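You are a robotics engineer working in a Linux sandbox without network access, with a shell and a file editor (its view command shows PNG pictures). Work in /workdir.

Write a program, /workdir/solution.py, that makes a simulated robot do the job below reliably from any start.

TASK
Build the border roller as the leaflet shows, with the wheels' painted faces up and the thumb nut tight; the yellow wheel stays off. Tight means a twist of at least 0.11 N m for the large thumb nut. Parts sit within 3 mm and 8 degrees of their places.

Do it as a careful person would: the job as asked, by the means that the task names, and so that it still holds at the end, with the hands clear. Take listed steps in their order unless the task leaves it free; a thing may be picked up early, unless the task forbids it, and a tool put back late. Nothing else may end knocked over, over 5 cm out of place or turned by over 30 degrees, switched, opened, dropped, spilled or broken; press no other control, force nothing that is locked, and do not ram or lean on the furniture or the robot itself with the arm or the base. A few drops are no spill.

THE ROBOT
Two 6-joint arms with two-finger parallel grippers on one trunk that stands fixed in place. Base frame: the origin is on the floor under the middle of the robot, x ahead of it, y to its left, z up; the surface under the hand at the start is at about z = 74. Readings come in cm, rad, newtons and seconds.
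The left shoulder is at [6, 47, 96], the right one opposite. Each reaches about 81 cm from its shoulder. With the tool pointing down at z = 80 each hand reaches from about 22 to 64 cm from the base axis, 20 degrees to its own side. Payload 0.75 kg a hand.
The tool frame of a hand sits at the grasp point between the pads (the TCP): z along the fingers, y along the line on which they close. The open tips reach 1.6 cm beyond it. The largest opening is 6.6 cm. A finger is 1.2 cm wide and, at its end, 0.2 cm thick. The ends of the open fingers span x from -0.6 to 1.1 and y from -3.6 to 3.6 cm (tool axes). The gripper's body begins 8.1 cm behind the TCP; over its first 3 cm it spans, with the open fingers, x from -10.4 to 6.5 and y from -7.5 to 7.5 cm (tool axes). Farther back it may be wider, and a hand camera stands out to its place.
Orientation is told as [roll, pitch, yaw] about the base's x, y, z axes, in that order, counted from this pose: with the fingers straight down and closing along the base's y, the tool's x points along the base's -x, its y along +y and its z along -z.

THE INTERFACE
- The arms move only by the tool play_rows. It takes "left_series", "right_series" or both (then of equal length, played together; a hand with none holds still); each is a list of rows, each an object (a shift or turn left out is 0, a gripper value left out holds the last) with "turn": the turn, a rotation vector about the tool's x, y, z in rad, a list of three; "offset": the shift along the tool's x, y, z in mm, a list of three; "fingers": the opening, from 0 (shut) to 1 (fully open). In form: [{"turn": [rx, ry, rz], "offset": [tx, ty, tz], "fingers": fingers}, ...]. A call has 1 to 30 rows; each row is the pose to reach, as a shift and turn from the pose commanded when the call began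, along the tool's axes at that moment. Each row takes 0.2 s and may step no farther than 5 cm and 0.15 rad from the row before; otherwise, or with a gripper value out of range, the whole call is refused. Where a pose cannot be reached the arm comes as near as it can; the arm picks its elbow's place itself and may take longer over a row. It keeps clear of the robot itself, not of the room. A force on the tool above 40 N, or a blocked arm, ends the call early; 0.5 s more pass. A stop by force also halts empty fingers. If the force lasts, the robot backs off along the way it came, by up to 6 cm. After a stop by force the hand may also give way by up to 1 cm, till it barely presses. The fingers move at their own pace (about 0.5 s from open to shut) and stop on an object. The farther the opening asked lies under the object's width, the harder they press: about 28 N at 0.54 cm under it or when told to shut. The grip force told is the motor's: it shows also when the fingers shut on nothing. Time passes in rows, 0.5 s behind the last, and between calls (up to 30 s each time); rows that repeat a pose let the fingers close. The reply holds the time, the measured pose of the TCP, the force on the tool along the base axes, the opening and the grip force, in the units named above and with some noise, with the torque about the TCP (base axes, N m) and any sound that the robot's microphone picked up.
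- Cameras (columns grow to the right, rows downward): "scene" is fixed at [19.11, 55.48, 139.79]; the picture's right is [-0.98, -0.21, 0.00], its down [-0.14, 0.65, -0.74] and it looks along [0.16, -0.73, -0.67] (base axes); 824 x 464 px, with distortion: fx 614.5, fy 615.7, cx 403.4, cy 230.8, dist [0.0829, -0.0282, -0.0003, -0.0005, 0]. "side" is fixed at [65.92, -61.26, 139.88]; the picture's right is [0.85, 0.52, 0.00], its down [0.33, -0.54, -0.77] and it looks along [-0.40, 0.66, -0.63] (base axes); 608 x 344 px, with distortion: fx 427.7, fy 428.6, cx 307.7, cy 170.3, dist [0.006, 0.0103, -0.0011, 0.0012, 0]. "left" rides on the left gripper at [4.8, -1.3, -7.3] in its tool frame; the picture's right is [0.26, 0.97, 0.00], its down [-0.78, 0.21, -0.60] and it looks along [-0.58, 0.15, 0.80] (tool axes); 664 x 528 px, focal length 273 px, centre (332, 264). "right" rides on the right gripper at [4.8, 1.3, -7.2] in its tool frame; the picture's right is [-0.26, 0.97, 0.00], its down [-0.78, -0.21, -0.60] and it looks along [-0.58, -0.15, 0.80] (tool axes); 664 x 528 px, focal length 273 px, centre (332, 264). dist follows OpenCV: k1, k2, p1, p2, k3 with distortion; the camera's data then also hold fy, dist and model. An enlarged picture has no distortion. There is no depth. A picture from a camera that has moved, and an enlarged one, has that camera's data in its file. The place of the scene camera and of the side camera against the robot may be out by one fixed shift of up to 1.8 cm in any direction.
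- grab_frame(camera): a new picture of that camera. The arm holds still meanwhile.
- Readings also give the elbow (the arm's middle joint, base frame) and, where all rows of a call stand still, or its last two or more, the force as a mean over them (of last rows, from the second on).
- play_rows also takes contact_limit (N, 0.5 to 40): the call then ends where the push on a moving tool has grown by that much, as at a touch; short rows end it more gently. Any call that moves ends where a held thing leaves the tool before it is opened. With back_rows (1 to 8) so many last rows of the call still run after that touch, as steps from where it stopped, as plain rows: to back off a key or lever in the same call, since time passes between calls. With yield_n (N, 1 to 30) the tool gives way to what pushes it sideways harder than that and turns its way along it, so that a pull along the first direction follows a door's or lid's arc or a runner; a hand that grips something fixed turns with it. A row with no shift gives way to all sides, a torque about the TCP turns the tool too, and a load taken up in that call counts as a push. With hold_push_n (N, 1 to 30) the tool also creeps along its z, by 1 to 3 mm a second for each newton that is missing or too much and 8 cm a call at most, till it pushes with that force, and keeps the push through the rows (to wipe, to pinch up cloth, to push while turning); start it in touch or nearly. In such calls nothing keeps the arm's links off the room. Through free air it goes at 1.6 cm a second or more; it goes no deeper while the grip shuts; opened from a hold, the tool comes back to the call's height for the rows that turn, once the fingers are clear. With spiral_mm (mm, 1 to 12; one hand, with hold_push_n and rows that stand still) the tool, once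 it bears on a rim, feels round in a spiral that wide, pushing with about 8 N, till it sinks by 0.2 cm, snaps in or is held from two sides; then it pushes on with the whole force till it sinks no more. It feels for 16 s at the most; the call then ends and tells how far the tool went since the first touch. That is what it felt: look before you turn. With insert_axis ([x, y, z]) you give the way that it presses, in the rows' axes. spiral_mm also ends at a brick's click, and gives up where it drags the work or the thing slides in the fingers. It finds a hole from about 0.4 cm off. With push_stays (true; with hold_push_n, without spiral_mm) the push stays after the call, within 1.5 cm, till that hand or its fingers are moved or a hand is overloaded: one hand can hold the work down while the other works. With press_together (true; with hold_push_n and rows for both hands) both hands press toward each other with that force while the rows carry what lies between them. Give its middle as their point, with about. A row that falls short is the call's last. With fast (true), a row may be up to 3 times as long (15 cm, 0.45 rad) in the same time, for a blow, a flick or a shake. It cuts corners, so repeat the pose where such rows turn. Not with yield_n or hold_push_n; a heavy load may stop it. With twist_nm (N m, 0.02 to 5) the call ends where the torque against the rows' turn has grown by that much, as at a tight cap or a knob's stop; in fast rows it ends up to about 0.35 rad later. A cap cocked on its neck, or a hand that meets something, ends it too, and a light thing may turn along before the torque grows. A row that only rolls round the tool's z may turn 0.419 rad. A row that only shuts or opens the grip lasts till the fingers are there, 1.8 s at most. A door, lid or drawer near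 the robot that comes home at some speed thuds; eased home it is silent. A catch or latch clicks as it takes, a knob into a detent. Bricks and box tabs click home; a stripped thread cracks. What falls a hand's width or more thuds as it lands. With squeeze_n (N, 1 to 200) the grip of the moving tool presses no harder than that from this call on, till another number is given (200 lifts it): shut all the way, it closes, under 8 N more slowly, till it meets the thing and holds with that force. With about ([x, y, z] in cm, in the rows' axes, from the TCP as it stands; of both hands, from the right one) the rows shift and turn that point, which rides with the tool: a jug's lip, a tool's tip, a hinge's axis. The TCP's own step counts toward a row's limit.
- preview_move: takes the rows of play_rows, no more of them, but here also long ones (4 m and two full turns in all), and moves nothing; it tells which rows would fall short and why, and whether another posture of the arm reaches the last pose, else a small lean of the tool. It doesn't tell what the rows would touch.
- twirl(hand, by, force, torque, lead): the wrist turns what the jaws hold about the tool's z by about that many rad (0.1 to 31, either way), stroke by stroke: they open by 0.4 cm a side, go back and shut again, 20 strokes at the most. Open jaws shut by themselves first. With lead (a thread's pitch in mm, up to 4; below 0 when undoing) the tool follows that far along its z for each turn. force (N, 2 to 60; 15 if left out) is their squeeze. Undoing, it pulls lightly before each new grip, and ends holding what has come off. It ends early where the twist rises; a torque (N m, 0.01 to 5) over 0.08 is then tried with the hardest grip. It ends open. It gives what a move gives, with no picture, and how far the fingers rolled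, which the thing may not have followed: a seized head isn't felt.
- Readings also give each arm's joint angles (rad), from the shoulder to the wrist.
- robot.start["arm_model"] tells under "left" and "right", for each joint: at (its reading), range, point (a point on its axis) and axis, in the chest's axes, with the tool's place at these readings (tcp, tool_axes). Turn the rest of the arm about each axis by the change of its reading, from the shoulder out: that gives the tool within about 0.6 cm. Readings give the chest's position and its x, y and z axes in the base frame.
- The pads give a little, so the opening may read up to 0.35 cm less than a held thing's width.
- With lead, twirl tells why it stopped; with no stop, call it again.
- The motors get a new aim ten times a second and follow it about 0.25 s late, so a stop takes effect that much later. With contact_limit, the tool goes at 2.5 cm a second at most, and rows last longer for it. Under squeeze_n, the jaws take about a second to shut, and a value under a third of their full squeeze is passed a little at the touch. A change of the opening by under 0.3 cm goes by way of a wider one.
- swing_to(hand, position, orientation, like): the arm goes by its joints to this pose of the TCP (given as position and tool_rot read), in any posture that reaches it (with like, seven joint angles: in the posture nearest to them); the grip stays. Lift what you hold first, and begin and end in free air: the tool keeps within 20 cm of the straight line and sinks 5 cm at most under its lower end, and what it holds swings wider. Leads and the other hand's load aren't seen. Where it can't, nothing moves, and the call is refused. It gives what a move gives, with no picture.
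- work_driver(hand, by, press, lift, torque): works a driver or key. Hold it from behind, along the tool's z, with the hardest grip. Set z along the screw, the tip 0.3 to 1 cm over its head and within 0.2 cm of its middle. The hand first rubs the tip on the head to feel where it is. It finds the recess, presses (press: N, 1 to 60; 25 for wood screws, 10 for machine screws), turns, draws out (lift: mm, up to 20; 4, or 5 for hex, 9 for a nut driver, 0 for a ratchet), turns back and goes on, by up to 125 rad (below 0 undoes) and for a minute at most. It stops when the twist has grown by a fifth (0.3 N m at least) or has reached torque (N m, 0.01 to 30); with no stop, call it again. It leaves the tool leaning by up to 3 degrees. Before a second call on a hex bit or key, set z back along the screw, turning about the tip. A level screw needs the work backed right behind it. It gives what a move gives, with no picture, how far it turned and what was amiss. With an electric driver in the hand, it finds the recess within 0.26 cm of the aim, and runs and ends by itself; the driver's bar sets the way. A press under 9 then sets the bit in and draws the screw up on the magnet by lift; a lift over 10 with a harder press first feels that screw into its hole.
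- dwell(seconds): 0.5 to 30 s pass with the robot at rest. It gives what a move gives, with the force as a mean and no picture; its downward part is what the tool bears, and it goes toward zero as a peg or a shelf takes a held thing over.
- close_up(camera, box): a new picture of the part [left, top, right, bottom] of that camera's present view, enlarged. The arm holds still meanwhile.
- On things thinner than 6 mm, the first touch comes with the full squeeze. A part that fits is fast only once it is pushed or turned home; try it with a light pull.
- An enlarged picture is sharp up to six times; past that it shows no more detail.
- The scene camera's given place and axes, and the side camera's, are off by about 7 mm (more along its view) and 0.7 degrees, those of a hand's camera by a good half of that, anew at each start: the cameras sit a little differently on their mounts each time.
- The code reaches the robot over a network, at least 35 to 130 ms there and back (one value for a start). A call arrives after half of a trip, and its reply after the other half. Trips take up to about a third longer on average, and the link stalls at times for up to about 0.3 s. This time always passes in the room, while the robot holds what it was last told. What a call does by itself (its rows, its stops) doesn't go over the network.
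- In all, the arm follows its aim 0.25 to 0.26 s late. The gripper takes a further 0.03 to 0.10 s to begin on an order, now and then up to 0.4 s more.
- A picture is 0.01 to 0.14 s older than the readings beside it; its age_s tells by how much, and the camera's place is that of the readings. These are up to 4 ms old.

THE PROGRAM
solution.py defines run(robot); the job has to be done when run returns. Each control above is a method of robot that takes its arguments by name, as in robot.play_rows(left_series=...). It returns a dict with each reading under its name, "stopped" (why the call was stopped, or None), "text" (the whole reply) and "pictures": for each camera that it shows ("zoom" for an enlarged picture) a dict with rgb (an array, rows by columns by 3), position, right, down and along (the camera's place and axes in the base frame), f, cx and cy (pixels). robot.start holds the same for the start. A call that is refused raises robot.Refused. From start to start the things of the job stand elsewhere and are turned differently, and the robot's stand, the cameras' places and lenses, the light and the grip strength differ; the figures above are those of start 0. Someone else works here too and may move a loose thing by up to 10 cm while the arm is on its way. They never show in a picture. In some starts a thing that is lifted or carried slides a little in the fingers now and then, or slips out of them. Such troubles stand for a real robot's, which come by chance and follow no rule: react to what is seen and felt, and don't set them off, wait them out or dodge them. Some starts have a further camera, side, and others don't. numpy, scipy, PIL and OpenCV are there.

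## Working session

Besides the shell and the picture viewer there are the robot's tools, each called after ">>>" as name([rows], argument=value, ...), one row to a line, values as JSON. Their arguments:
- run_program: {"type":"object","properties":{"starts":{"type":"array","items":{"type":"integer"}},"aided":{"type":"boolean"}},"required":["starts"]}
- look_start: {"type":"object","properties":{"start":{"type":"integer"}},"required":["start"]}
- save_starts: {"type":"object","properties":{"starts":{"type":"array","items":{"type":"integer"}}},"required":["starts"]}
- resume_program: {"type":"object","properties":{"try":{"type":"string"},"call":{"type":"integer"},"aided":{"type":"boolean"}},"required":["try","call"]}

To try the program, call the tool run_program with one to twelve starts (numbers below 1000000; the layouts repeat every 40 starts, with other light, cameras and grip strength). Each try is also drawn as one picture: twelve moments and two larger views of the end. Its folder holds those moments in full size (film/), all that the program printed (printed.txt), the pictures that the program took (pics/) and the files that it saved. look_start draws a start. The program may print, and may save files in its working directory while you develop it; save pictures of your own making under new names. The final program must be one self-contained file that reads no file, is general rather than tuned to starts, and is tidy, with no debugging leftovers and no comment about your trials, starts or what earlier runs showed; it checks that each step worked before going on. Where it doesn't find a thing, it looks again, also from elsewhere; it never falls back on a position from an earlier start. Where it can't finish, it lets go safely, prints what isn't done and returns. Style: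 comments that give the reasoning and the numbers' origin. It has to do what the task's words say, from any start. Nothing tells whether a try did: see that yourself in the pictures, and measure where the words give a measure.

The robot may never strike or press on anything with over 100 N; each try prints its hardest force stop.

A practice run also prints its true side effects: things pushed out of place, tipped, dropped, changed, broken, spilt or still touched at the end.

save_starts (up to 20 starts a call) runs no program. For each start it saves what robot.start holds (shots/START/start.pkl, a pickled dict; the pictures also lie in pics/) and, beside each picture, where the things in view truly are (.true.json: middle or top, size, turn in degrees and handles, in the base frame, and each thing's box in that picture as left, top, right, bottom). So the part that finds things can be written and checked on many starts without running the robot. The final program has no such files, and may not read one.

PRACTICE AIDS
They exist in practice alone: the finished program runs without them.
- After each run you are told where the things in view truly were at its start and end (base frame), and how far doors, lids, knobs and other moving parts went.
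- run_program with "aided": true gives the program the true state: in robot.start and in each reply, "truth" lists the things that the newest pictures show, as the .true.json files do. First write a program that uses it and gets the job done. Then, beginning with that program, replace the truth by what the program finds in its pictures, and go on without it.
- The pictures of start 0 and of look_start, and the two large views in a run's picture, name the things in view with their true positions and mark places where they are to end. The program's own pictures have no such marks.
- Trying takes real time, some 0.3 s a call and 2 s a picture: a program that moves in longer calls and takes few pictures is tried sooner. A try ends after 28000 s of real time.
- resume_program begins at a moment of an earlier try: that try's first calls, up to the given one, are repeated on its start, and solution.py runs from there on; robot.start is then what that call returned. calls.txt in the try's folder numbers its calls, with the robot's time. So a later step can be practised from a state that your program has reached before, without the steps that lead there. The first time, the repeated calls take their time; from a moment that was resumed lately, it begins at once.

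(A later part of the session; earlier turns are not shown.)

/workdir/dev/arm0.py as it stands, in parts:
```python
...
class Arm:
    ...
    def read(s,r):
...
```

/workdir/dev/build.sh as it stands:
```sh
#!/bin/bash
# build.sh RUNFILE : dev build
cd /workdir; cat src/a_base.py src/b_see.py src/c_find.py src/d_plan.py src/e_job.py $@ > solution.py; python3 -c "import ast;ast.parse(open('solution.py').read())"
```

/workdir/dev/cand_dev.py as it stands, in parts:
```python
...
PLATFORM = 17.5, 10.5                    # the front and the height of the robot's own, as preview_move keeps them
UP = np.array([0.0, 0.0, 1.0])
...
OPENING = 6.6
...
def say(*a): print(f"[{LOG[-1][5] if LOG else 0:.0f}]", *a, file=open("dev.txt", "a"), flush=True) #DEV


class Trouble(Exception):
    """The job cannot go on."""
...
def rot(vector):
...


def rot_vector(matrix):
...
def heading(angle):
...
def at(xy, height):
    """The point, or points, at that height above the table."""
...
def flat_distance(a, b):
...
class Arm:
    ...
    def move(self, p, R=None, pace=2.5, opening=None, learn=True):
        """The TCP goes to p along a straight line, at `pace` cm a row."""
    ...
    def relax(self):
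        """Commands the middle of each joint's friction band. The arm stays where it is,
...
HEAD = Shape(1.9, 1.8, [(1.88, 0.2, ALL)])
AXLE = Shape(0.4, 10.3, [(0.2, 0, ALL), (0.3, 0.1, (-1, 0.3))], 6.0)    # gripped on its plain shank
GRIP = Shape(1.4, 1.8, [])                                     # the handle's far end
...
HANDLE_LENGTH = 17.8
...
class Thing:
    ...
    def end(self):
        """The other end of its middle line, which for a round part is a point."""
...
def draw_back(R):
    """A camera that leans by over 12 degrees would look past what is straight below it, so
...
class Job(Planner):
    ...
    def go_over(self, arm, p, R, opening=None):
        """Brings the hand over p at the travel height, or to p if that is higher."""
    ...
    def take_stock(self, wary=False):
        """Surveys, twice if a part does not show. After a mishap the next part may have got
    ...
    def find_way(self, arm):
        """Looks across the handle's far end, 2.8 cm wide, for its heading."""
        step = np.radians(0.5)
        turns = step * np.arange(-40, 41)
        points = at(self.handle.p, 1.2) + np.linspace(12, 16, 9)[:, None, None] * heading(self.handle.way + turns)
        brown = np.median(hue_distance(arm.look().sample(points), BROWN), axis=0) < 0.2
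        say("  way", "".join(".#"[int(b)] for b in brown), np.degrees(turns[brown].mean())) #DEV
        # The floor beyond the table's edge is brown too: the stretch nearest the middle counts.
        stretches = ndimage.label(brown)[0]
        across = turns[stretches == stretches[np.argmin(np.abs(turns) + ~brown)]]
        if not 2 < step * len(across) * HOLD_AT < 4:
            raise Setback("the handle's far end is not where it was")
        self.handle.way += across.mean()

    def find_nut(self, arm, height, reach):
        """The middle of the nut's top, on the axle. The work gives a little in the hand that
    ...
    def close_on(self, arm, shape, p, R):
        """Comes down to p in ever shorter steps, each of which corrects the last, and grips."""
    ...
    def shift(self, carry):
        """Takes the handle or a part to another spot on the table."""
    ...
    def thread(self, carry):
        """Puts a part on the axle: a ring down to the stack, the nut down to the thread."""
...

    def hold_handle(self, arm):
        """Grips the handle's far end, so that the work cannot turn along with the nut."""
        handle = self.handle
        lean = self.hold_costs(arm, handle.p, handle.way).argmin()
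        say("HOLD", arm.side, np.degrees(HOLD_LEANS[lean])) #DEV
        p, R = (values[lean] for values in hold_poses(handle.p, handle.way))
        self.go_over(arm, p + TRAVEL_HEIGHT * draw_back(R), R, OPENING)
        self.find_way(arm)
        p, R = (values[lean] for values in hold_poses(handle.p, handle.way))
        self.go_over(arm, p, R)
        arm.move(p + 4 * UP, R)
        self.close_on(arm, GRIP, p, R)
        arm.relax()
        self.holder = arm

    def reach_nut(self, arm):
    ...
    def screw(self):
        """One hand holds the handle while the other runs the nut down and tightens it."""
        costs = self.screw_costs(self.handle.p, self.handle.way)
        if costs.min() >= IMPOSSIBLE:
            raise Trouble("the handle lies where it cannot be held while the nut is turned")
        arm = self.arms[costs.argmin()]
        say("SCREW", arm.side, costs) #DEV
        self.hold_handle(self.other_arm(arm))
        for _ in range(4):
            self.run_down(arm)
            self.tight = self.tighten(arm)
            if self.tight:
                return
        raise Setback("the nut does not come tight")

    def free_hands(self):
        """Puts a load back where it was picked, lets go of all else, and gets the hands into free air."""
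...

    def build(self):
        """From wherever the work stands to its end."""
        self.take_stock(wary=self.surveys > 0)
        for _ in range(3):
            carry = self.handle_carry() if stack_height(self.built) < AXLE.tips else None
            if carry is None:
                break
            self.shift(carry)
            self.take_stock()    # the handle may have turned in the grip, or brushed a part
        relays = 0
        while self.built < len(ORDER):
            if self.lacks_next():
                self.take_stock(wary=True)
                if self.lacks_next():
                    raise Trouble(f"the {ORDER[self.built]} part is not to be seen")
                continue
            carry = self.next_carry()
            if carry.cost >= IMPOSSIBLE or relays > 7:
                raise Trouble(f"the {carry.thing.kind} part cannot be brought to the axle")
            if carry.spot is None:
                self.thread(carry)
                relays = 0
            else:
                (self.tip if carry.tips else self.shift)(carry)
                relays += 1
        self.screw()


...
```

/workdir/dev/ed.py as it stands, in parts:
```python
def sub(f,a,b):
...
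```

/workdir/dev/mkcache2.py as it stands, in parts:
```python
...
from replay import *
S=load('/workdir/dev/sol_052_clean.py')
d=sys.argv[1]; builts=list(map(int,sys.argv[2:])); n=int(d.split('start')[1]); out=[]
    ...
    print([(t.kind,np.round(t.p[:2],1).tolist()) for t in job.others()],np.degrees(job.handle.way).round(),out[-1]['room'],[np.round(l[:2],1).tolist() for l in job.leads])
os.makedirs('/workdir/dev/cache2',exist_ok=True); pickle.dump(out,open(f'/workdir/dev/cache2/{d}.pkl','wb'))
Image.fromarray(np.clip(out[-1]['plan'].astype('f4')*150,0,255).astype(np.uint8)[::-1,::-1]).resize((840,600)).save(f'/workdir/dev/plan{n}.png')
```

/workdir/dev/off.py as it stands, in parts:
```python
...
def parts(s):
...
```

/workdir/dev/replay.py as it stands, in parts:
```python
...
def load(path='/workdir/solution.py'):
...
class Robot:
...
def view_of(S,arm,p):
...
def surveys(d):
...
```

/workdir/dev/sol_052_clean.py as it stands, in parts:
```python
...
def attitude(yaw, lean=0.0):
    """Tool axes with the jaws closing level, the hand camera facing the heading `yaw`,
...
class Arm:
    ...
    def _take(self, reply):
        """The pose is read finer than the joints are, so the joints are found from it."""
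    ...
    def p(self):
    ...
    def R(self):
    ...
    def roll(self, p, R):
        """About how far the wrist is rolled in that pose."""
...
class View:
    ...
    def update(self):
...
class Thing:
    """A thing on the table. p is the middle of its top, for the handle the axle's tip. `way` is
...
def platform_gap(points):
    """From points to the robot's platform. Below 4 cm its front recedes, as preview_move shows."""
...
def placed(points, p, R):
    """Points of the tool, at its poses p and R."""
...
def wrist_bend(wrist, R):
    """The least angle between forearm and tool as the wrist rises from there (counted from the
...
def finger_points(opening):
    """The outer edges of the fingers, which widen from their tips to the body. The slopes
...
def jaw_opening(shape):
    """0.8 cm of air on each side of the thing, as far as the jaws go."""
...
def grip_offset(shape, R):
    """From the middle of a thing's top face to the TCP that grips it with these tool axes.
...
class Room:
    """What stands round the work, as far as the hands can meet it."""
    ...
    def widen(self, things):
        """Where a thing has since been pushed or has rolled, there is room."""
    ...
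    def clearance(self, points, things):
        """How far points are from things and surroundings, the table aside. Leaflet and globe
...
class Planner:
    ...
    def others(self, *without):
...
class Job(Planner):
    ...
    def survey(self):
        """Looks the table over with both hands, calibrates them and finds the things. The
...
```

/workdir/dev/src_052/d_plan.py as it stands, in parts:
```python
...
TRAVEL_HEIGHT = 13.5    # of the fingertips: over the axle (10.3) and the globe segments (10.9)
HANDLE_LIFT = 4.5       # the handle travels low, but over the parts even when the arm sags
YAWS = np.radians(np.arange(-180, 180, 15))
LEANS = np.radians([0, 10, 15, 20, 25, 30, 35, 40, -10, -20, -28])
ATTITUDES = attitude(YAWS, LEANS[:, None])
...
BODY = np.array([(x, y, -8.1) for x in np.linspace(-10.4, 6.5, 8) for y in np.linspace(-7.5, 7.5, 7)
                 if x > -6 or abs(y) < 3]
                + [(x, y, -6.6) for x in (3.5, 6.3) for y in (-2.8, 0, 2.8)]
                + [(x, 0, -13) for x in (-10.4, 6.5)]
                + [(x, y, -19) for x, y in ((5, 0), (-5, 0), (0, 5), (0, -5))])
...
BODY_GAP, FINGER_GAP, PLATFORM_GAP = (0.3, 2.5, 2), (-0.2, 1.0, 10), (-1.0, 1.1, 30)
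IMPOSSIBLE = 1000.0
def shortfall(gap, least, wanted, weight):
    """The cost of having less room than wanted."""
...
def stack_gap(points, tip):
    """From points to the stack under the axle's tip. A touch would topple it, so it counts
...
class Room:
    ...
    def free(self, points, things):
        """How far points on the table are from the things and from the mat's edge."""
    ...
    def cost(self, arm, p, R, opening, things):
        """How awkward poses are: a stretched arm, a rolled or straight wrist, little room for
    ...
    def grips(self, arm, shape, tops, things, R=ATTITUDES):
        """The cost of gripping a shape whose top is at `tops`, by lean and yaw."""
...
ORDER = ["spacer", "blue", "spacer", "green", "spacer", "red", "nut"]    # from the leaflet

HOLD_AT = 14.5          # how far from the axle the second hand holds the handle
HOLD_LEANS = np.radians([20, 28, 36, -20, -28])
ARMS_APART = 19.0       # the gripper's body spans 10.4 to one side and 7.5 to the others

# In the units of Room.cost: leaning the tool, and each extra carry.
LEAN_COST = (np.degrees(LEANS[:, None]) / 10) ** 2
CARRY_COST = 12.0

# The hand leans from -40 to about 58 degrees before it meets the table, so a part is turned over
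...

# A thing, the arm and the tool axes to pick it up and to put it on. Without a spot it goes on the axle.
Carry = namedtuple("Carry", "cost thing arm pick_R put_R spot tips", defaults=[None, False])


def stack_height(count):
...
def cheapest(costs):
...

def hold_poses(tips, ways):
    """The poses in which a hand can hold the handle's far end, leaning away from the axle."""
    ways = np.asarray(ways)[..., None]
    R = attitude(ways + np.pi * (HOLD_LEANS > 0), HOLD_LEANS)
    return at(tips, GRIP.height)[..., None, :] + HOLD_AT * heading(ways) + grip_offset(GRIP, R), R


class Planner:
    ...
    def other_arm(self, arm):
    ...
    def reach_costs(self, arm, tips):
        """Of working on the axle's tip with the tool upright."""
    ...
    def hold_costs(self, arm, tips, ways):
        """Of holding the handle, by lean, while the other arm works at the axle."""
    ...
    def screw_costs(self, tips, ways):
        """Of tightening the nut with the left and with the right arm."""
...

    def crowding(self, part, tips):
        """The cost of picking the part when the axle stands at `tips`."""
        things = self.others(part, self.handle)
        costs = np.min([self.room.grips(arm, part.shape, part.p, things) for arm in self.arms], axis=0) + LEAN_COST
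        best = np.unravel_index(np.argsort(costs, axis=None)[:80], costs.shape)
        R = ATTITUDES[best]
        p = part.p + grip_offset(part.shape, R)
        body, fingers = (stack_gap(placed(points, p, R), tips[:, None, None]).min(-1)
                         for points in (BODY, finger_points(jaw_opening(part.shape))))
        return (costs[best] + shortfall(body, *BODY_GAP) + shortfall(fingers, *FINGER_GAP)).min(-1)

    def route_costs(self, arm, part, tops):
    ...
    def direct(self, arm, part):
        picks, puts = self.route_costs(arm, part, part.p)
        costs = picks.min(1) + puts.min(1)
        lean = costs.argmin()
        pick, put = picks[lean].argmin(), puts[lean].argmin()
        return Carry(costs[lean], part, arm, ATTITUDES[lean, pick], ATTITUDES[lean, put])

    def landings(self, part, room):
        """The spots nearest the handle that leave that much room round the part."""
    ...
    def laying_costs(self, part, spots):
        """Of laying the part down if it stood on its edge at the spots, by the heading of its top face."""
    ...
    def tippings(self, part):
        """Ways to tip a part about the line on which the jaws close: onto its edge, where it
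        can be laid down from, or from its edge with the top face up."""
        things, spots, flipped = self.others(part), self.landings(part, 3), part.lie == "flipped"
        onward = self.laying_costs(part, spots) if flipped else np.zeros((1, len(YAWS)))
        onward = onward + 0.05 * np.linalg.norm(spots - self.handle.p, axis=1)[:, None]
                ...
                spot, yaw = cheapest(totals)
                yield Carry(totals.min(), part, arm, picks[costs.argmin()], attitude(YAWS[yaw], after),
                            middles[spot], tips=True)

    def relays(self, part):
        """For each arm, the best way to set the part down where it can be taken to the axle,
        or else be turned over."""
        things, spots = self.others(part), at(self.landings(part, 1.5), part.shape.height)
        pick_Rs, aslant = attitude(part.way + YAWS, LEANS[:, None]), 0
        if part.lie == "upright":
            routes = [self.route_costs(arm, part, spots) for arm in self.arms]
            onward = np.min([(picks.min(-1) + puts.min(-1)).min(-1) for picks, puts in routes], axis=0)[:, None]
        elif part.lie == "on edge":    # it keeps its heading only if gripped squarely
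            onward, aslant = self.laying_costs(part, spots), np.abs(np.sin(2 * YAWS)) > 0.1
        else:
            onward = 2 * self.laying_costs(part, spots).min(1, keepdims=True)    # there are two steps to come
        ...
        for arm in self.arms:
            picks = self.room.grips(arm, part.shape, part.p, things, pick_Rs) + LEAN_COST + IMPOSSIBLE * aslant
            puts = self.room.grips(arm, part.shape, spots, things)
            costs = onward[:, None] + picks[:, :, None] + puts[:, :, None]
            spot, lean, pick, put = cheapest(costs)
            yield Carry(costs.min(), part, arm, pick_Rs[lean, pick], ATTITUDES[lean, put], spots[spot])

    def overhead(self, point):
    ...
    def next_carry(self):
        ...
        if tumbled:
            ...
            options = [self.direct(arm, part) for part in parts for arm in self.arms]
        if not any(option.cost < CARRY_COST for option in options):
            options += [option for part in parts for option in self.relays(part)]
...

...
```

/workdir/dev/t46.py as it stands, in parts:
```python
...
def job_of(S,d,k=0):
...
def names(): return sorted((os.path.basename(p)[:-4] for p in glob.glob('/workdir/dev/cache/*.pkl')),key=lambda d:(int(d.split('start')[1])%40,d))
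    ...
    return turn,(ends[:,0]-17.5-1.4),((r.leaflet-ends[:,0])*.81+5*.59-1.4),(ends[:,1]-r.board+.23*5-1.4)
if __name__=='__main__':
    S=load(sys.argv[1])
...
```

View /workdir/dev/two.png

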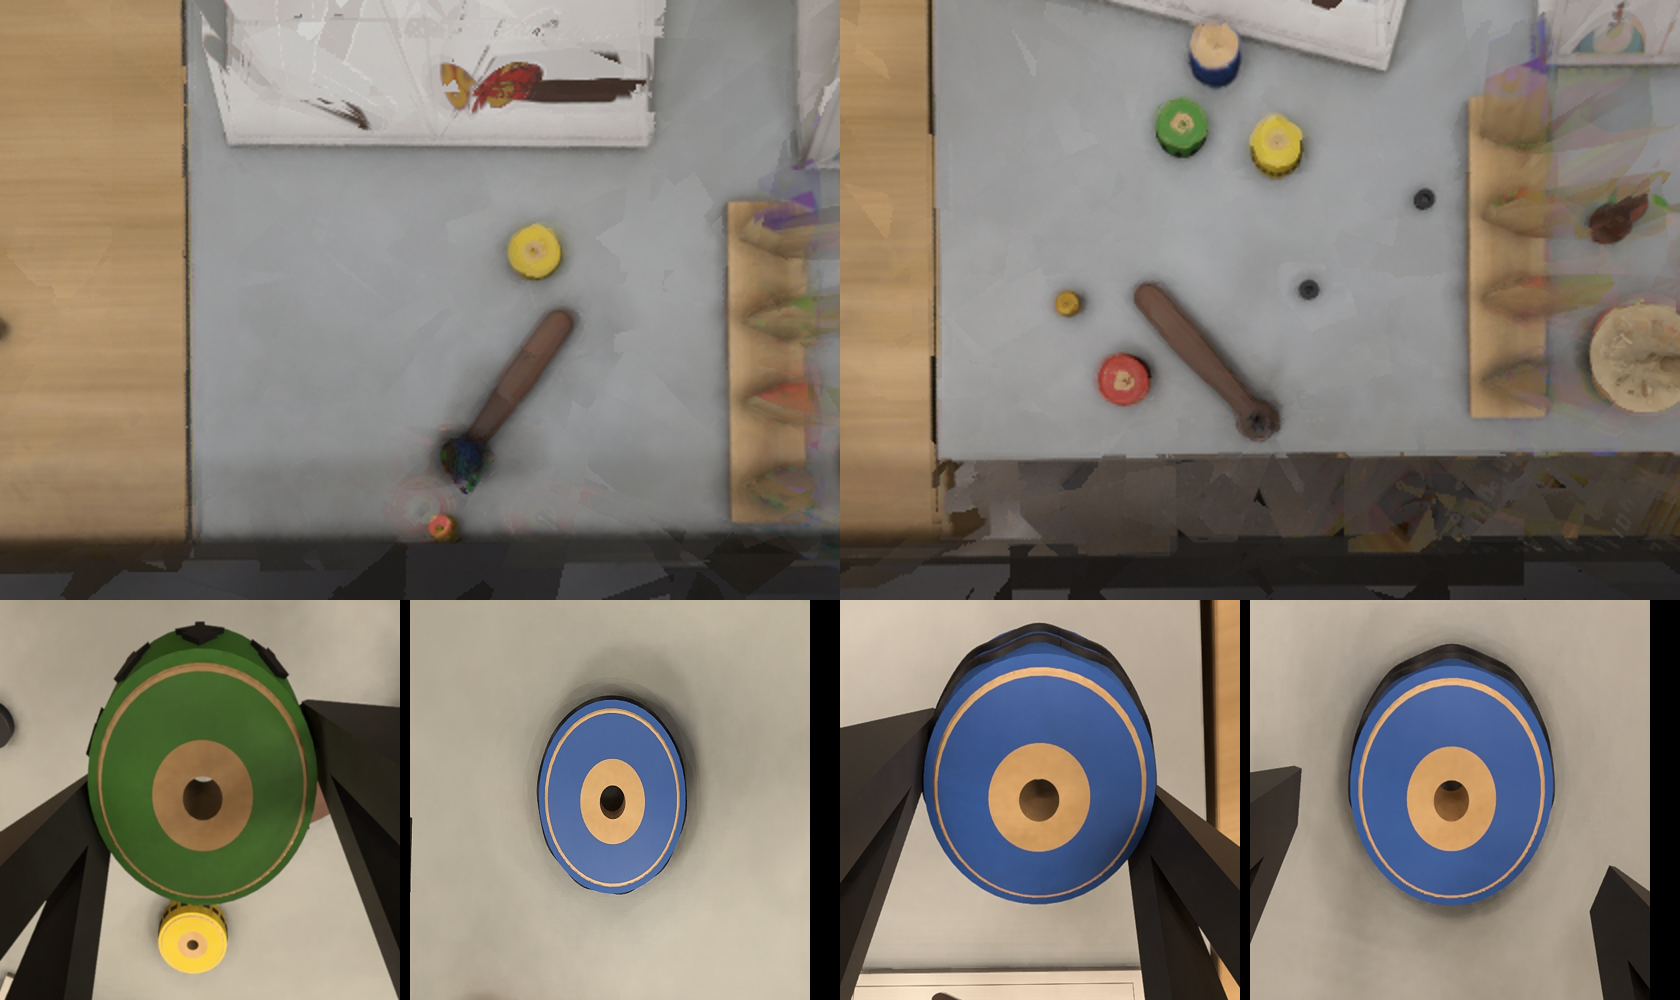

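```bash
cd /workdir; cat > dev/t49.py <<'EOF'
from t46 import *
import t46
def job2(S,d,k,built):
    w=pickle.load(open(f'/workdir/dev/cache2/{d}.pkl','rb'))[k]
    job=S.Job(Robot(int(d.split('start')[1]))); job.built=built
    for a,e,m,c in zip(job.arms,w['errors'],w['mat'],w['clear']): a.errors,a.mat_colour,a.clear=e,m,c.astype('f4')
    ts=[S.Thing(kind,p,way) for kind,p,way in w['things']]; job.parts,job.handle=ts[:-1],ts[-1]
    job.room=S.Room.__new__(S.Room); vars(job.room).update(w['room'],failed=[],first_plan=w['plan'].astype('f4'))
    return job
def parts_of(S,room,arm,p,R,opening,things):
    wrist=p-S.WRIST*R[...,2]-arm.shoulder; raised=wrist+(S.TABLE+S.TRAVEL_HEIGHT+S.FINGER_TIP-p[...,2:])*S.UP
    stretch=np.maximum(np.linalg.norm(wrist,axis=-1),np.linalg.norm(raised,axis=-1))
    body=S.placed(S.BODY,p,R)
    return dict(reach=S.REACH-stretch,roll=2.85-np.abs(arm.roll(p,R)),bend=S.wrist_bend(wrist,R),body=np.minimum(room.clearance(body,things),body[...,2]-S.TABLE+.5).min(-1)-.3,
      finger=room.clearance(S.placed(S.finger_points(opening),p,R),things).min(-1)+.2,kept=S.platform_gap(S.placed(S.finger_points(S.OPENING+3),p,R)).min(-1)+1)
def report(S,job,part,things,n=5):
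    leans=np.radians(np.arange(-40,59,4)); yaws=np.radians(np.arange(-180,180,5)); R=S.attitude(yaws,leans[:,None]); p=part.p+S.grip_offset(part.shape,R)
    for arm in job.arms:
        c=parts_of(S,job.room,arm,p,R,S.jaw_opening(part.shape),things); worst=np.min([v*(5 if k=='bend' else 1)+(k=='bend')*-.01 for k,v in c.items()],axis=0)
        for i in np.argsort(-worst,axis=None)[:n]:
            i=np.unravel_index(i,worst.shape); print(' ',arm.side,'lean',np.degrees(leans[i[0]]).round(),'yaw',np.degrees(yaws[i[1]]).round(),{k:round(float(v[i]),2) for k,v in c.items()})
if __name__=='__main__':
    S=load('/workdir/dev/sol_052_clean.py')
    job=job2(S,'052_start360',2,6); nut=job.parts[1]
    print('nut with stack'); report(S,job,nut,job.others(nut),3); print('without'); report(S,job,nut,[],3)
    job=job2(S,'052_start381',3,1); w=S.Thing('blue',(66.2,4.3),lie='flipped'); job.parts.append(w); job.room.widen([w])
    print('wheel'); report(S,job,w,job.others(w),4)
EOF
cd dev; python3 t49.py
```

```text
nut with stack
  left lean -8.0 yaw -5.0 {'reach': 5.25, 'roll': 1.68, 'bend': 1.1, 'body': -1.46, 'finger': -0.32, 'kept': 0.24}
  left lean -8.0 yaw 0.0 {'reach': 5.51, 'roll': 1.6, 'bend': 1.09, 'body': -1.46, 'finger': 0.14, 'kept': 0.94}
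  left lean -8.0 yaw 5.0 {'reach': 5.77, 'roll': 1.51, 'bend': 1.07, 'body': -1.46, 'finger': -0.32, 'kept': 0.24}
  right lean -8.0 yaw 0.0 {'reach': 10.21, 'roll': 1.63, 'bend': 0.95, 'body': -1.46, 'finger': 0.14, 'kept': 0.94}
  right lean -8.0 yaw 5.0 {'reach': 9.96, 'roll': 1.72, 'bend': 0.97, 'body': -1.46, 'finger': -0.32, 'kept': 0.24}
  right lean -8.0 yaw 10.0 {'reach': 9.72, 'roll': 1.8, 'bend': 0.98, 'body': -1.46, 'finger': -0.76, 'kept': -0.44}
without
  left lean -40.0 yaw 0.0 {'reach': 2.32, 'roll': 1.77, 'bend': 1.6, 'body': 1.44, 'finger': 1.91, 'kept': 2.71}
  left lean -40.0 yaw 5.0 {'reach': 3.37, 'roll': 1.7, 'bend': 1.52, 'body': 1.33, 'finger': 1.71, 'kept': 2.27}
  left lean -40.0 yaw -5.0 {'reach': 1.31, 'roll': 1.85, 'bend': 1.68, 'body': 1.33, 'finger': 1.71, 'kept': 2.27}
  right lean -40.0 yaw 0.0 {'reach': 6.73, 'roll': 1.82, 'bend': 1.46, 'body': 1.44, 'finger': 1.91, 'kept': 2.71}
  right lean -40.0 yaw -5.0 {'reach': 7.76, 'roll': 1.75, 'bend': 1.39, 'body': 1.33, 'finger': 1.71, 'kept': 2.27}
  right lean -40.0 yaw 5.0 {'reach': 5.75, 'roll': 1.9, 'bend': 1.52, 'body': 1.33, 'finger': 1.71, 'kept': 2.27}
wheel
  left lean 48.0 yaw -35.0 {'reach': 0.33, 'roll': 2.84, 'bend': 0.39, 'body': -0.13, 'finger': 1.44, 'kept': 39.64}
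  left lean 48.0 yaw -25.0 {'reach': 0.03, 'roll': 2.62, 'bend': 0.46, 'body': -0.13, 'finger': 1.37, 'kept': 40.27}
  left lean 48.0 yaw -40.0 {'reach': 0.27, 'roll': 2.75, 'bend': 0.4, 'body': -0.13, 'finger': 1.25, 'kept': 39.44}
  left lean 48.0 yaw -30.0 {'reach': 0.25, 'roll': 2.73, 'bend': 0.41, 'body': -0.13, 'finger': 1.6, 'kept': 39.92}
  right lean 56.0 yaw 40.0 {'reach': -3.58, 'roll': 2.84, 'bend': 0.45, 'body': -0.82, 'finger': -0.06, 'kept': 39.75}
  right lean 56.0 yaw 45.0 {'reach': -3.65, 'roll': 2.75, 'bend': 0.46, 'body': -1.23, 'finger': 0.15, 'kept': 39.63}
  right lean 56.0 yaw 35.0 {'reach': -3.68, 'roll': 2.73, 'bend': 0.47, 'body': -1.08, 'finger': -0.06, 'kept': 39.95}
  right lean 56.0 yaw 50.0 {'reach': -3.88, 'roll': 2.64, 'bend': 0.49, 'body': -1.49, 'finger': 0.5, 'kept': 39.6}
```

```bash
cd /workdir/dev; cat > /tmp/e2.py <<'EOF'
import sys; sys.path.insert(0,'/workdir/dev')
from ed import sub
sub('d','LEANS = np.radians([0, 10, 15, 20, 25, 30, 35, 40, -10, -20, -28])','LEANS = np.radians([0, 10, 15, 20, 25, 30, 35, 40, 45, 50, -10, -20, -28])')
sub('d','''HOLD_AT = 14.5          # how far from the axle the second hand holds the handle
''','''TURNS = np.radians(np.arange(-120, 121, 15))    # of the handle as it is moved, in the steps of YAWS
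HOLD_AT = 14.5          # how far from the axle the second hand holds the handle
''')
sub('d','''# In the units of Room.cost: leaning the tool, and each extra carry.
LEAN_COST = (np.degrees(LEANS[:, None]) / 10) ** 2
CARRY_COST = 12.0
''','''# In the units of Room.cost: leaning the tool, each extra carry, and what is done only for want of another way.
LEAN_COST = (np.degrees(LEANS[:, None]) / 10) ** 2
CARRY_COST = 12.0
LAST_RESORT = 100.0
''')
sub('d','''# A thing, the arm and the tool axes to pick it up and to put it on. Without a spot it goes on the axle.
Carry = namedtuple("Carry", "cost thing arm pick_R put_R spot tips", defaults=[None, False])
''','''# What is done with a thing ("thread", "shift", "tip" or "slide"), by which arm, the tool axes at
# the start and at the end, and where on the table it goes.
Carry = namedtuple("Carry", "cost how thing arm pick_R put_R spot", defaults=[None])
''')
sub('d','''def hold_poses(tips, ways):
    """The poses in which a hand can hold the handle's far end, leaning away from the axle."""
    ways = np.asarray(ways)[..., None]
    R = attitude(ways + np.pi * (HOLD_LEANS > 0), HOLD_LEANS)
    return at(tips, GRIP.height)[..., None, :] + HOLD_AT * heading(ways) + grip_offset(GRIP, R), R
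''','''def hold_place(tips, ways, R):
    """Of the TCP that holds the handle's far end with these tool axes."""
    return at(tips, GRIP.height) + HOLD_AT * heading(ways) + grip_offset(GRIP, R)


def hold_poses(tips, ways):
    """The poses in which a hand can hold the handle's far end, leaning away from the axle."""
    ways = np.asarray(ways)[..., None]
    R = attitude(ways + np.pi * (HOLD_LEANS > 0), HOLD_LEANS)
    return hold_place(tips[..., None, :], ways, R), R
''')
sub('d','''    def crowding(self, part, tips):
        """The cost of picking the part when the axle stands at `tips`."""
        things = self.others(part, self.handle)
        costs = np.min([self.room.grips(arm, part.shape, part.p, things) for arm in self.arms], axis=0) + LEAN_COST
        best = np.unravel_index(np.argsort(costs, axis=None)[:80], costs.shape)
        R = ATTITUDES[best]
        p = part.p + grip_offset(part.shape, R)
        body, fingers = (stack_gap(placed(points, p, R), tips[:, None, None]).min(-1)
                         for points in (BODY, finger_points(jaw_opening(part.shape))))
        return (costs[best] + shortfall(body, *BODY_GAP) + shortfall(fingers, *FINGER_GAP)).min(-1)
''','''    def pick_costs(self, arm, part, things):
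        """By lean, and by yaw from the part's heading. On its edge, it keeps that heading only
        if it is gripped squarely."""
        aslant = (part.lie == "on edge") & (np.abs(np.sin(2 * YAWS)) > 0.1)
        R = attitude(part.way + YAWS, LEANS[:, None])
        return self.room.grips(arm, part.shape, part.p, things, R) + LEAN_COST + LAST_RESORT * aslant

    def crowding(self, part, tips):
        """What the stack adds to the cost of picking the part when the axle stands at `tips`."""
        costs = np.min([self.pick_costs(arm, part, self.others(part, self.handle)) for arm in self.arms], axis=0)
        best = np.unravel_index(np.argsort(costs, axis=None)[:80], costs.shape)
        R = rot(part.way * UP) @ ATTITUDES[best]
        p = part.p + grip_offset(part.shape, R)
        body, fingers = (stack_gap(placed(points, p, R), tips[:, None, None]).min(-1)
                         for points in (BODY, finger_points(jaw_opening(part.shape))))
        return (costs[best] + shortfall(body, *BODY_GAP) + shortfall(fingers, *FINGER_GAP)).min(-1) - costs.min()
''')
sub('d','return Carry(costs[lean], part, arm, ATTITUDES[lean, pick], ATTITUDES[lean, put])','return Carry(costs[lean], "thread", part, arm, ATTITUDES[lean, pick], ATTITUDES[lean, put])')
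sub('d','''                yield Carry(totals.min(), part, arm, picks[costs.argmin()], attitude(YAWS[yaw], after),
                            middles[spot], tips=True)
''','''                yield Carry(totals.min(), "tip", part, arm, picks[costs.argmin()], attitude(YAWS[yaw], after),
                            middles[spot])
''')
sub('d','''    def relays(self, part):
        """For each arm, the best way to set the part down where it can be taken to the axle,
        or else be turned over."""
        things, spots = self.others(part), at(self.landings(part, 1.5), part.shape.height)
        pick_Rs, aslant = attitude(part.way + YAWS, LEANS[:, None]), 0
''','''    def relays(self, part, away_from=None):
        """For each arm, the best way to set the part down where it can be taken to the axle,
        or else be turned over."""
        things, spots = self.others(part), at(self.landings(part, 1.5), part.shape.height)
        if away_from:
            spots = spots[np.linalg.norm(spots - away_from.p, axis=1) > HAND_ROOM + 1]
''')
sub('d','''        elif part.lie == "on edge":    # it keeps its heading only if gripped squarely
            onward, aslant = self.laying_costs(part, spots), np.abs(np.sin(2 * YAWS)) > 0.1
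''','''        elif part.lie == "on edge":
            onward = self.laying_costs(part, spots)
''')
sub('d','''            picks = self.room.grips(arm, part.shape, part.p, things, pick_Rs) + LEAN_COST + IMPOSSIBLE * aslant
            puts = self.room.grips(arm, part.shape, spots, things)
            costs = onward[:, None] + picks[:, :, None] + puts[:, :, None]
            spot, lean, pick, put = cheapest(costs)
            yield Carry(costs.min(), part, arm, pick_Rs[lean, pick], ATTITUDES[lean, put], spots[spot])
''','''            picks, puts = self.pick_costs(arm, part, things), self.room.grips(arm, part.shape, spots, things)
            costs = onward[:, None] + picks[:, :, None] + puts[:, :, None]
            spot, lean, pick, put = cheapest(costs)
            yield Carry(costs.min(), "shift", part, arm, attitude(part.way + YAWS[pick], LEANS[lean]),
                        ATTITUDES[lean, put], spots[spot])
''')
sub('d','''ARMS_APART = 19.0       # the gripper's body spans 10.4 to one side and 7.5 to the others
''','''ARMS_APART = 19.0       # the gripper's body spans 10.4 to one side and 7.5 to the others
HAND_ROOM = 12.0        # a part farther off is not under the leaning hand's camera
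''')
s=open('/workdir/src/d_plan.py').read()
i=s.index('        if not any(option.cost < CARRY_COST for option in options):')
s=s[:i]+'''        if all(option.cost >= CARRY_COST for option in options):
            options += [option for part in parts for option in self.relays(part)]
        if all(option.cost >= IMPOSSIBLE for option in options):    # another part may have to make way
            options += [option for part in parts for other in self.others(part)
                        if other.kind in ORDER and flat_distance(other.p, part.p) < HAND_ROOM
                        for option in self.relays(other, away_from=part)]
        return min(options, key=lambda option: option.cost)

    def site_costs(self, tips):
        """Of building on with the handle moved, by the axle's place and by turn. It is best
        where both arms reach the axle from above and one can hold the far end."""
        costs = shortfall(tips[:, 0] - PLATFORM[0], 0, 8, 1)    # room for the open fingers at the lowest wheel
        costs += sum(self.crowding(part, tips) for part in self.parts if part.kind in ORDER)
        # About half of the parts need a relay for each arm that does not reach the axle.
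        for arm in self.arms:
            costs += (len(ORDER) - self.built) / 2 * np.minimum(self.reach_costs(arm, tips), CARRY_COST)
        return costs[:, None] + self.screw_costs(tips[:, None], self.handle.way + TURNS).min(0)

    def outlines(self, tips, share):
        """The handle's middle line at that share of its way, by the axle's place, turn and station."""
        heads = at(self.handle.p + share * (tips - self.handle.p), HEAD.height)
        lengths = np.linspace(0, HANDLE_LENGTH - GRIP.radius, 9)[:, None]
        return heads[:, None, None] + lengths * heading(self.handle.way + share * TURNS)[:, None]

    def sweep_costs(self, tips, gap, wanted):
        """Of the handle's way. All along, it should keep the wanted gap, or what it has of that now."""
        gaps = [gap(self.outlines(tips, share)).min(-1) for share in np.linspace(0, 1, 9)]
        wanted = min(wanted, gaps[0].min())
        return shortfall(np.min(gaps, axis=0), wanted - 1, wanted, 10)

    def lifts(self, tips, costs):
        """For each arm, the best way to carry the handle by its axle."""
        handle, room = self.handle, self.room
        costs = costs + self.sweep_costs(tips, lambda line: room.clearance(line + HANDLE_LIFT * UP, []), GRIP.radius + 3)
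        # Its weight makes the handle pivot between the pads and trail its far end, unless
        # the jaws close along it, to within about 30 degrees.
        askew = 200 * np.maximum(np.abs(np.cos(YAWS - handle.way)) - 0.35, 0) ** 2
        for arm in self.arms:
            picks = room.grips(arm, AXLE, handle.p, []) + LEAN_COST + askew
            puts = room.grips(arm, AXLE, tips, [])
            puts = np.stack([np.roll(puts, len(TURNS) // 2 - step, -1) for step in range(len(TURNS))], 1)
            totals = costs[..., None, None] + picks + puts
            tip, turn, lean, yaw = cheapest(totals)
            R = ATTITUDES[lean, yaw]
            yield Carry(totals.min(), "shift", handle, arm, R, rot(TURNS[turn] * UP) @ R, tips[tip])

    def slides(self, tips, costs):
        """For each arm, the best way to slide the work over the mat by the handle's far end."""
        handle, room = self.handle, self.room
        costs = costs + 5 * self.sweep_costs(tips, lambda line: room.free(line, self.parts), HEAD.radius + 1.5)
        costs += LAST_RESORT + 0.5 * np.linalg.norm(tips - handle.p, axis=1)[:, None] + 10 * TURNS ** 2
        starts, ends = hold_poses(handle.p, handle.way), hold_poses(tips[:, None], handle.way + TURNS)
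        for arm in self.arms:
            totals = costs[..., None] + sum(room.cost(arm, *poses, jaw_opening(GRIP), self.parts) for poses in (starts, ends))
            tip, turn, lean = cheapest(totals)
            yield Carry(totals.min(), "slide", handle, arm, starts[1][lean], ends[1][turn, lean], tips[tip])

    def handle_carry(self):
        """How to get the handle to a better place, or None if it may stay."""
        spots = self.spots(HEAD.radius + 1, self.parts)
        near = [np.linalg.norm(spots - at(arm.shoulder, 0), axis=1) for arm in self.arms]
        tips = np.vstack([self.handle.p, at(spots[np.argsort(np.max(near, axis=0))[:160]], AXLE.height)])
        costs = self.site_costs(tips)
        stay = costs[0, len(TURNS) // 2]
        costs += shortfall(self.room.free(self.outlines(tips, 1), self.parts).min(-1) - HEAD.radius, 0.5, 2, 3)
        costs += CARRY_COST + 0.05 * np.linalg.norm(tips - self.handle.p, axis=1)[:, None] + TURNS ** 2
        options = list(self.slides(tips, costs))
        if stack_height(self.built) < AXLE.tips:
            options += self.lifts(tips, costs)
        best = min(options, key=lambda option: option.cost)
        self.stay = stay #DEV
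        return best if best.cost < min(stay, IMPOSSIBLE) else None
'''
open('/workdir/src/d_plan.py','w').write(s)

sub('e','''        """Looks across the handle's far end, 2.8 cm wide, for its heading."""''','''        """Looks across the handle's far end, 2.8 cm wide. Notes and returns by how much its heading differs."""''')
sub('e','''        self.handle.way += across.mean()
''','''        self.handle.way += across.mean()
        return across.mean()
''')
sub('e','''    def hold_handle(self, arm):
        """Grips the handle's far end, so that the work cannot turn along with the nut."""
        handle = self.handle
        lean = self.hold_costs(arm, handle.p, handle.way).argmin()
        say("HOLD", arm.side, np.degrees(HOLD_LEANS[lean])) #DEV
        p, R = (values[lean] for values in hold_poses(handle.p, handle.way))
        self.go_over(arm, p + TRAVEL_HEIGHT * draw_back(R), R, OPENING)
        self.find_way(arm)
        p, R = (values[lean] for values in hold_poses(handle.p, handle.way))
        self.go_over(arm, p, R)
        arm.move(p + 4 * UP, R)
        self.close_on(arm, GRIP, p, R)
        arm.relax()
        self.holder = arm
''','''    def hold_handle(self, arm, R):
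        """Grips the handle's far end."""
        handle = self.handle
        say("HOLD", arm.side, np.degrees(np.arcsin(-R[2, 0])).round()) #DEV
        self.go_over(arm, hold_place(handle.p, handle.way, R) + TRAVEL_HEIGHT * draw_back(R), R, OPENING)
        R = rot(self.find_way(arm) * UP) @ R
        p = hold_place(handle.p, handle.way, R)
        self.go_over(arm, p, R)
        arm.move(p + 4 * UP, R)
        self.close_on(arm, GRIP, p, R)
        arm.relax()
        self.holder = arm

    def slide(self, carry):
        """Slides the work aside. The far end is lifted just off the mat; the head stays on it."""
        arm, start = carry.arm, self.handle.p
        turn = rot_vector(carry.put_R @ carry.pick_R.T)
        say("SLIDE to", carry.spot[:2], np.degrees(turn[2]).round(), "cost", round(carry.cost)) #DEV
        self.hold_handle(arm, carry.pick_R)
        lever, R = arm.p + 0.3 * UP - start, arm.R
        for share in np.linspace(0, 1, 5):
            turned = rot(share * turn)
            arm.move(start + share * (carry.spot - start) + turned @ lever, turned @ R, pace=0.6, learn=False)
            say("    slid", arm.p - (start + share * (carry.spot - start) + turned @ lever), arm.width) #DEV
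        arm.move(arm.p - 0.3 * UP, learn=False)
        self.free_hands()
''')
sub('e','''        """One hand holds the handle while the other runs the nut down and tightens it."""''','''        """One hand keeps the handle from turning while the other runs the nut down and tightens it."""''')
sub('e','''        self.hold_handle(self.other_arm(arm))
''','''        holder = self.other_arm(arm)
        lean = self.hold_costs(holder, self.handle.p, self.handle.way).argmin()
        self.hold_handle(holder, hold_poses(self.handle.p, self.handle.way)[1][lean])
''')
sub('e','''    def build(self):
        """From wherever the work stands to its end."""
        self.take_stock(wary=self.surveys > 0)
        for _ in range(3):
            carry = self.handle_carry() if stack_height(self.built) < AXLE.tips else None
            if carry is None:
                break
            self.shift(carry)
            self.take_stock()    # the handle may have turned in the grip, or brushed a part
''','''    def do(self, carry):
        {"thread": self.thread, "shift": self.shift, "tip": self.tip, "slide": self.slide}[carry.how](carry)

    def build(self):
        """From wherever the work stands to its end."""
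        wary = self.surveys > 0
        self.take_stock(wary)
        for _ in range(3):
            carry = self.handle_carry()
            if carry is None:
                break
            self.do(carry)
            self.take_stock(wary)    # the handle may have turned in the grip, or brushed a part
''')
sub('e','''            if carry.cost >= IMPOSSIBLE or relays > 7:
                raise Trouble(f"the {carry.thing.kind} part cannot be brought to the axle")
            if carry.spot is None:
                self.thread(carry)
                relays = 0
            else:
                (self.tip if carry.tips else self.shift)(carry)
                relays += 1
''','''            if carry.cost >= IMPOSSIBLE or relays > 9:
                raise Trouble(f"the {ORDER[self.built]} part cannot be brought to the axle")
            self.do(carry)
            relays = 0 if carry.how == "thread" else relays + 1
''')
EOF
python3 /tmp/e2.py; cd ..; cat src/[a-e]_*.py | grep -v '#DEV' > dev/cand.py; cat src/[a-e]_*.py > dev/cand_dev.py; python3 -m pyflakes dev/cand.py; cat > dev/t50.py <<'EOF'
from t49 import *
import time
def desc(S,c): return f"{c.thing.kind[:2]}:{getattr(c,'how','shift' if c.spot is not None else 'thread')[:2]}:{c.arm.side[0]}{np.degrees(np.arcsin(-c.pick_R[2,0])):.0f}"
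def sim(S,job,upto=7,costs=True):
    o=[]
    for k in range(3):
        c=job.handle_carry()
        if c is None: break
        t=S.rot_vector(c.put_R@c.pick_R.T)[2]
        o.append(desc(S,c)+f"[{c.spot[0]:.0f},{c.spot[1]:.0f},{np.degrees(t):.0f}]"+(f"({c.cost:.0f})" if costs else '')); job.handle.way+=t; job.handle.p=c.spot
    n=0
    while job.built<upto and n<11:
        c=job.next_carry(); o.append(desc(S,c)+(f"({c.cost:.0f})" if costs else '')); n+=1
        if c.cost>=1000: return o,False
        part=c.thing; job.parts.remove(part)
        if c.spot is None: job.built+=1; n=0; continue
        top=c.put_R@c.pick_R.T@(-S.UP if part.lie=='flipped' else S.UP if part.lie=='upright' else S.heading(part.way))
        job.parts.append(S.Thing(part.kind,c.spot,np.arctan2(top[1],top[0])*(abs(top[2])<.5),'upright' if top[2]>.5 else 'flipped' if top[2]<-.5 else 'on edge'))
    return o,n<11 and job.screw_costs(job.handle.p,job.handle.way).min()<1000
if __name__=='__main__':
    S=load('/workdir/dev/cand.py')
    t=time.time(); job=job2(S,'052_start360',2,6); print(*sim(S,job),time.time()-t)
    job=job2(S,'052_start381',3,1); w=S.Thing('blue',(66.2,4.3),lie='flipped'); job.parts.append(w); job.room.widen([w]); print(*sim(S,job),time.time()-t)
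EOF
cd dev; python3 t50.py
```

```text
['ha:sl:r-28[26,12,-15](130)', 'nu:th:l25(17)'] True 6.945590257644653
['gr:sh:l30(24)', 'bl:ti:l51(13)', 'bl:ti:l51(3)', 'bl:th:l0(0)', 'sp:th:r10(2)', 'gr:th:l0(0)', 'sp:th:r-10(19)', 're:th:l0(0)', 'nu:th:l0(0)'] True 53.84272384643555
python3.13: No module named pyflakes
```

```bash
cd /workdir; grep -c "def slide" src/*.py; cat > dev/run6.py <<'EOF'


_run = run
def run(robot):
    import sys, json
    sys.path.insert(0, "/workdir/dev")
    import replay as RP
    now = robot.start
    d, builts, built = RESUME
    first = pickle.load(open(f"/workdir/shots/{d.split('start')[1]}/start.pkl", "rb"))
    class R:
        start = first
        Refused = robot.Refused
        def __getattr__(self, name): return getattr(robot, name)
    class S: pass
    S.Rotation, S.View = Rotation, View
    init = Job.__init__
    def patched(job, r):
        init(job, r)
        for ps, b in zip(RP.surveys(d), builts):
            it = iter(ps); job.built = b
            for arm in job.arms: arm.look = (lambda a=arm: RP.view_of(S, a, next(it)))
            job.go_over = lambda *a, **k: None
            job.survey()
        del job.go_over
        job.built = built
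        for a in job.arms:
            del a.look
            a._take(now); a.command = a.q + a.LAG.mean(0)
    Job.__init__ = patched
    _run(R())
EOF
echo 'RESUME = ("052_start360", [0, 0], 6)' > /tmp/r.py; dev/build.sh dev/run6.py /tmp/r.py; tail -52 runs/052_start381/calls.txt | head -16 | awk '{printf "%s:%s:%s ", $1,$2,substr($4,1,2)}'
```

```text
src/a_base.py:0
src/b_see.py:0
src/c_find.py:0
src/d_plan.py:1
src/e_job.py:1
182:313.0:pl 183:314.0:pl 184:315.4:pl 185:317.4:pl 186:317.5:cl 187:319.1:pl 188:322.0:pl 189:323.4:pl 190:324.3:sw 191:326.7:pl 192:326.8:gr 193:328.8:pl 194:328.9:gr 195:333.0:pl 196:333.1:gr 197:337.2:pl 
```

>>> resume_program(try="052_start360", call=289)

```text
start 360: the program ran to its end; ended at 1059 s after 346 calls; force stops 0; side effects: none; picture: runs/054_start360/film.png
truly, at the start (base frame, cm): roller handle middle [30.0, -5.8, 79.1], turned -156.0 degrees; black spacer middle [45.2, -4.9, 74.4], turned -81.0 degrees; blue wave wheel middle [46.7, 6.9, 74.8], turned -94.0 degrees; black spacer middle [39.8, -27.9, 74.4], turned 20.0 degrees; green tree wheel middle [30.0, -19.4, 74.8], turned 174.0 degrees; black spacer middle [27.6, -25.6, 74.4], turned 26.0 degrees; red hill wheel middle [35.7, 10.4, 74.8], turned -150.0 degrees; large thumb nut middle [20.5, 6.7, 74.7], turned 47.0 degrees; red globe segment middle [30.6, -35.3, 79.9], turned -90.0 degrees; blue globe segment middle [22.4, -35.3, 79.9], turned -90.0 degrees; green globe segment middle [38.8, -35.3, 79.9], turned -90.0 degrees; yellow road wheel middle [45.7, -12.0, 74.8], turned -129.0 degrees; leaflet middle [66.4, -2.6, 87.3], turned -91.0 degrees; purple globe segment middle [47.0, -35.3, 79.9], turned -90.0 degrees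; drying board middle [34.7, -35.0, 74.9], turned -90.0 degrees; model hut middle [38.8, 42.8, 75.3], turned 180.0 degrees
truly, at the end (base frame, cm): roller handle middle [36.6, -7.3, 79.1], turned -66.0 degrees; black spacer middle [33.4, 0.0, 78.6], turned -36.0 degrees; blue wave wheel middle [33.4, 0.0, 77.4], turned 84.0 degrees; green tree wheel middle [33.4, 0.0, 79.8], turned 159.0 degrees; black spacer middle [33.4, 0.0, 76.2], turned -66.0 degrees; red hill wheel middle [33.3, 0.0, 82.2], turned -122.0 degrees; large thumb nut middle [33.4, 0.0, 83.8], turned -139.0 degrees; blue globe segment middle [22.4, -35.3, 79.9], turned -90.0 degrees; red globe segment middle [30.6, -35.3, 79.9], turned -90.0 degrees; green globe segment middle [38.8, -35.3, 79.9], turned -90.0 degrees; drying board middle [34.7, -35.0, 74.9], turned -90.0 degrees; globe pillar middle [38.2, -45.5, 84.0], turned 180.0 degrees; purple globe segment middle [47.0, -35.3, 79.9], turned -90.0 degrees; south cap middle [24.7, -48.0, 79.3], turned -90.0 degrees; lighthouse tower middle [40.8, 48.4, 76.2], turned -175.0 degrees; long sand layer middle [34.0, 52.4, 74.5], turned -90.0 degrees
Looking again: the nut part is not where or as it was.
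Looking again: the fingers cannot get at the nut part.
The roller is built and its nut is tight.
```

```bash
cd /workdir; grep -v "errors\|roll t\|moved\|  nut \|grip 2" runs/054_start360/dev.txt | cut -c1-190 | sed -n 3,75p; ls -la --time-style=full-iso runs/054_start360/pics | sed -n '4p;$p' | cut -c30-
```

```text
[496] survey [('yellow', [46.6, -11.7]), ('nut', [19.2, -2.5]), ('handle', [26.4, -4.4])] -36.0 0.95537496 0.37 [51.2, -30.6, 22.4, 19.0]
[514]   find nut [ 0.42 -1.15] 0.84 nut collar 0.05
[514]   examined nut [19.24 -2.54] -> (array([19.28, -2.66]), 'upright', np.float64(0.0))
[514]   leads [[17.4, 23.4], [26.2, -2.6]]
[514] SLIDE to [34.  0.] -30.0 cost 129
[514] HOLD right -28.0
[521]   way .............................#######################............................. -1.0371373961294077e-16
[526]   closing [-0.28 -0.5  -0.2 ]
[530]     slid [-0.07 -0.09 -0.32] 2.7
[531]     slid [-0.18 -0.02 -0.29] 2.7
[532]     slid [-0.17 -0.11 -0.33] 2.7
[533]     slid [-0.13 -0.01 -0.3 ] 2.7
[534]     slid [-0.06 -0.15 -0.31] 2.7
[594] survey [('yellow', [46.5, -11.7]), ('nut', [19.3, -2.5]), ('handle', [34.4, -0.4])] -66.0 0.8668985 0.4 [51.2, -30.6, 22.4, 19.0]
[615]   find nut [ 0.05 -0.84] 0.83 nut collar 0.03
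[615]   examined nut [19.27 -2.54] -> (array([19.27, -2.62]), 'upright', np.float64(0.0))
[615]   leads [[16.8, 23.0]]
[615] THREAD cost 19 -15.0
[615] PICK nut [19.27 -2.62] right -180.0 20.0
[623]   find nut [0.61 0.43] 0.53 nut collar 0.05
[626]   find nut [-0.64 -0.22] 0.38 nut collar 0.04
[626] SETBACK the nut part is not where or as it was
[685] survey [('yellow', [46.6, -11.7]), ('nut', [19.3, -2.5]), ('handle', [34.4, -0.4])] -66.0 0.89263976 0.41 [51.2, -30.6, 22.4, 19.0]
[709]   find nut [ 0.13 -1.2 ] 0.82 nut collar 0.02
[709]   examined nut [19.26 -2.54] -> (array([19.28, -2.66]), 'upright', np.float64(0.0))
[709]   leads [[17.0, 23.0]]
[709] THREAD cost 20 30.0
[709] PICK nut [19.28 -2.66] left -180.0 20.0
[722]   find nut [-1.17  1.27] 0.54 nut collar 0.04
[725]   find nut [-0.59 -0.33] 0.73 nut collar 0.02
[725]   shy 0
[725]   shy 0.15
[725]   shy 0.3
[725] SETBACK the fingers cannot get at the nut part
[792] survey [('yellow', [46.6, -11.7]), ('nut', [19.3, -2.5]), ('handle', [33.8, -0.4])] -63.0 0.8930948 0.42 [51.2, -30.6, 22.4, 19.0]
[822]   find nut [-0.02 -1.13] 0.84 nut collar 0.02
[822]   examined nut [19.29 -2.53] -> (array([19.28, -2.65]), 'upright', np.float64(0.0))
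[822]   leads [[17.4, 23.6], [33.4, 0.6]]
[822] THREAD cost 26 -15.0
[822] PICK nut [19.28 -2.65] right -180.0 20.0
[831]   find nut [0.35 0.37] 0.52 nut collar 0.04
[834]   find nut [-0.28 -0.19] 0.45 nut collar 0.04
[834]   shy 0
[838]   closing [-0.88  0.28 -1.09]
[842]   in hand [ 0.51  0.58 -1.79] [ 0.58  0.29 -0.21] 0.93 at [0.19 0.06 0.41] w 2.34
[851]   work [0.29 5.2 ] 0.79
[851]   tip [-0.2  -0.37] 0.86
[853]   in hand [-0.3  -0.14  0.67] [-0.57 -0.03  0.2 ] 0.88 at [0.16 0.05 0.47] w 2.34
[856]   aimed [ 0.02 -0.7  -1.44]
[859]   in hand [ 0.04  0.06 -0.22] [-0.85 -0.11  0.32] 0.88 at [0.16 0.06 0.45] w 2.34
[859]     sunk 5.3
[865]   on? nut [1.07 0.63 2.78] 0.87 nut
[865] SCREW left [   6.24 2581.24]
[865] HOLD right 28.0
[872]   way .........................#######################................................. -2.0000000000000004
[881]   closing [-0.37 -0.58 -0.28]
[1043]   TWIST 0.34 [0.0, 0.0, 0.19, 0.18, 0.18, 0.2, 0.02, 0.0, 0.07, 0.01, 0.05, 0.13, 0.24, 0.22, 0.26, 0.25, 0.34, 0.42]
96 1970-01-01 00:00:00.000000000 +0000 335_left.json
10 1970-01-01 00:00:00.000000000 +0000 661_zoom.png
```

```bash
cd /workdir; cat > dev/t51.py <<'EOF'
from t50 import *
N=load('/workdir/dev/cand.py'); O=load('/workdir/dev/sol_052_clean.py')
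by={int(d.split('start')[1])%40:d for d in names()}
for lay in map(int,sys.argv[1:]):
    r=[sim(S,job_of(S,by[lay])[0],costs=False) for S in (O,N)]
    print(lay,'SAME' if r[0]==r[1] else 'OLD '+' '.join(r[0][0])+'\n   NEW',' '.join(r[1][0]),r[1][1],flush=True)
EOF
cd dev; export OMP_NUM_THREADS=1 OPENBLAS_NUM_THREADS=1; nohup nice python3 t51.py 35 9 11 15 21 37 3 14 25 5 31 36 30 0 1 2 4 6 7 8 10 12 13 16 17 18 19 20 22 23 24 26 27 28 29 32 33 34 38 39 > plans_cmp.txt 2>&1 &
cd /workdir; echo 'RESUME = ("052_start381", [0, 0, 0], 1)' > /tmp/r.py; dev/build.sh dev/run6.py /tmp/r.py
```

```text
(no output)
```

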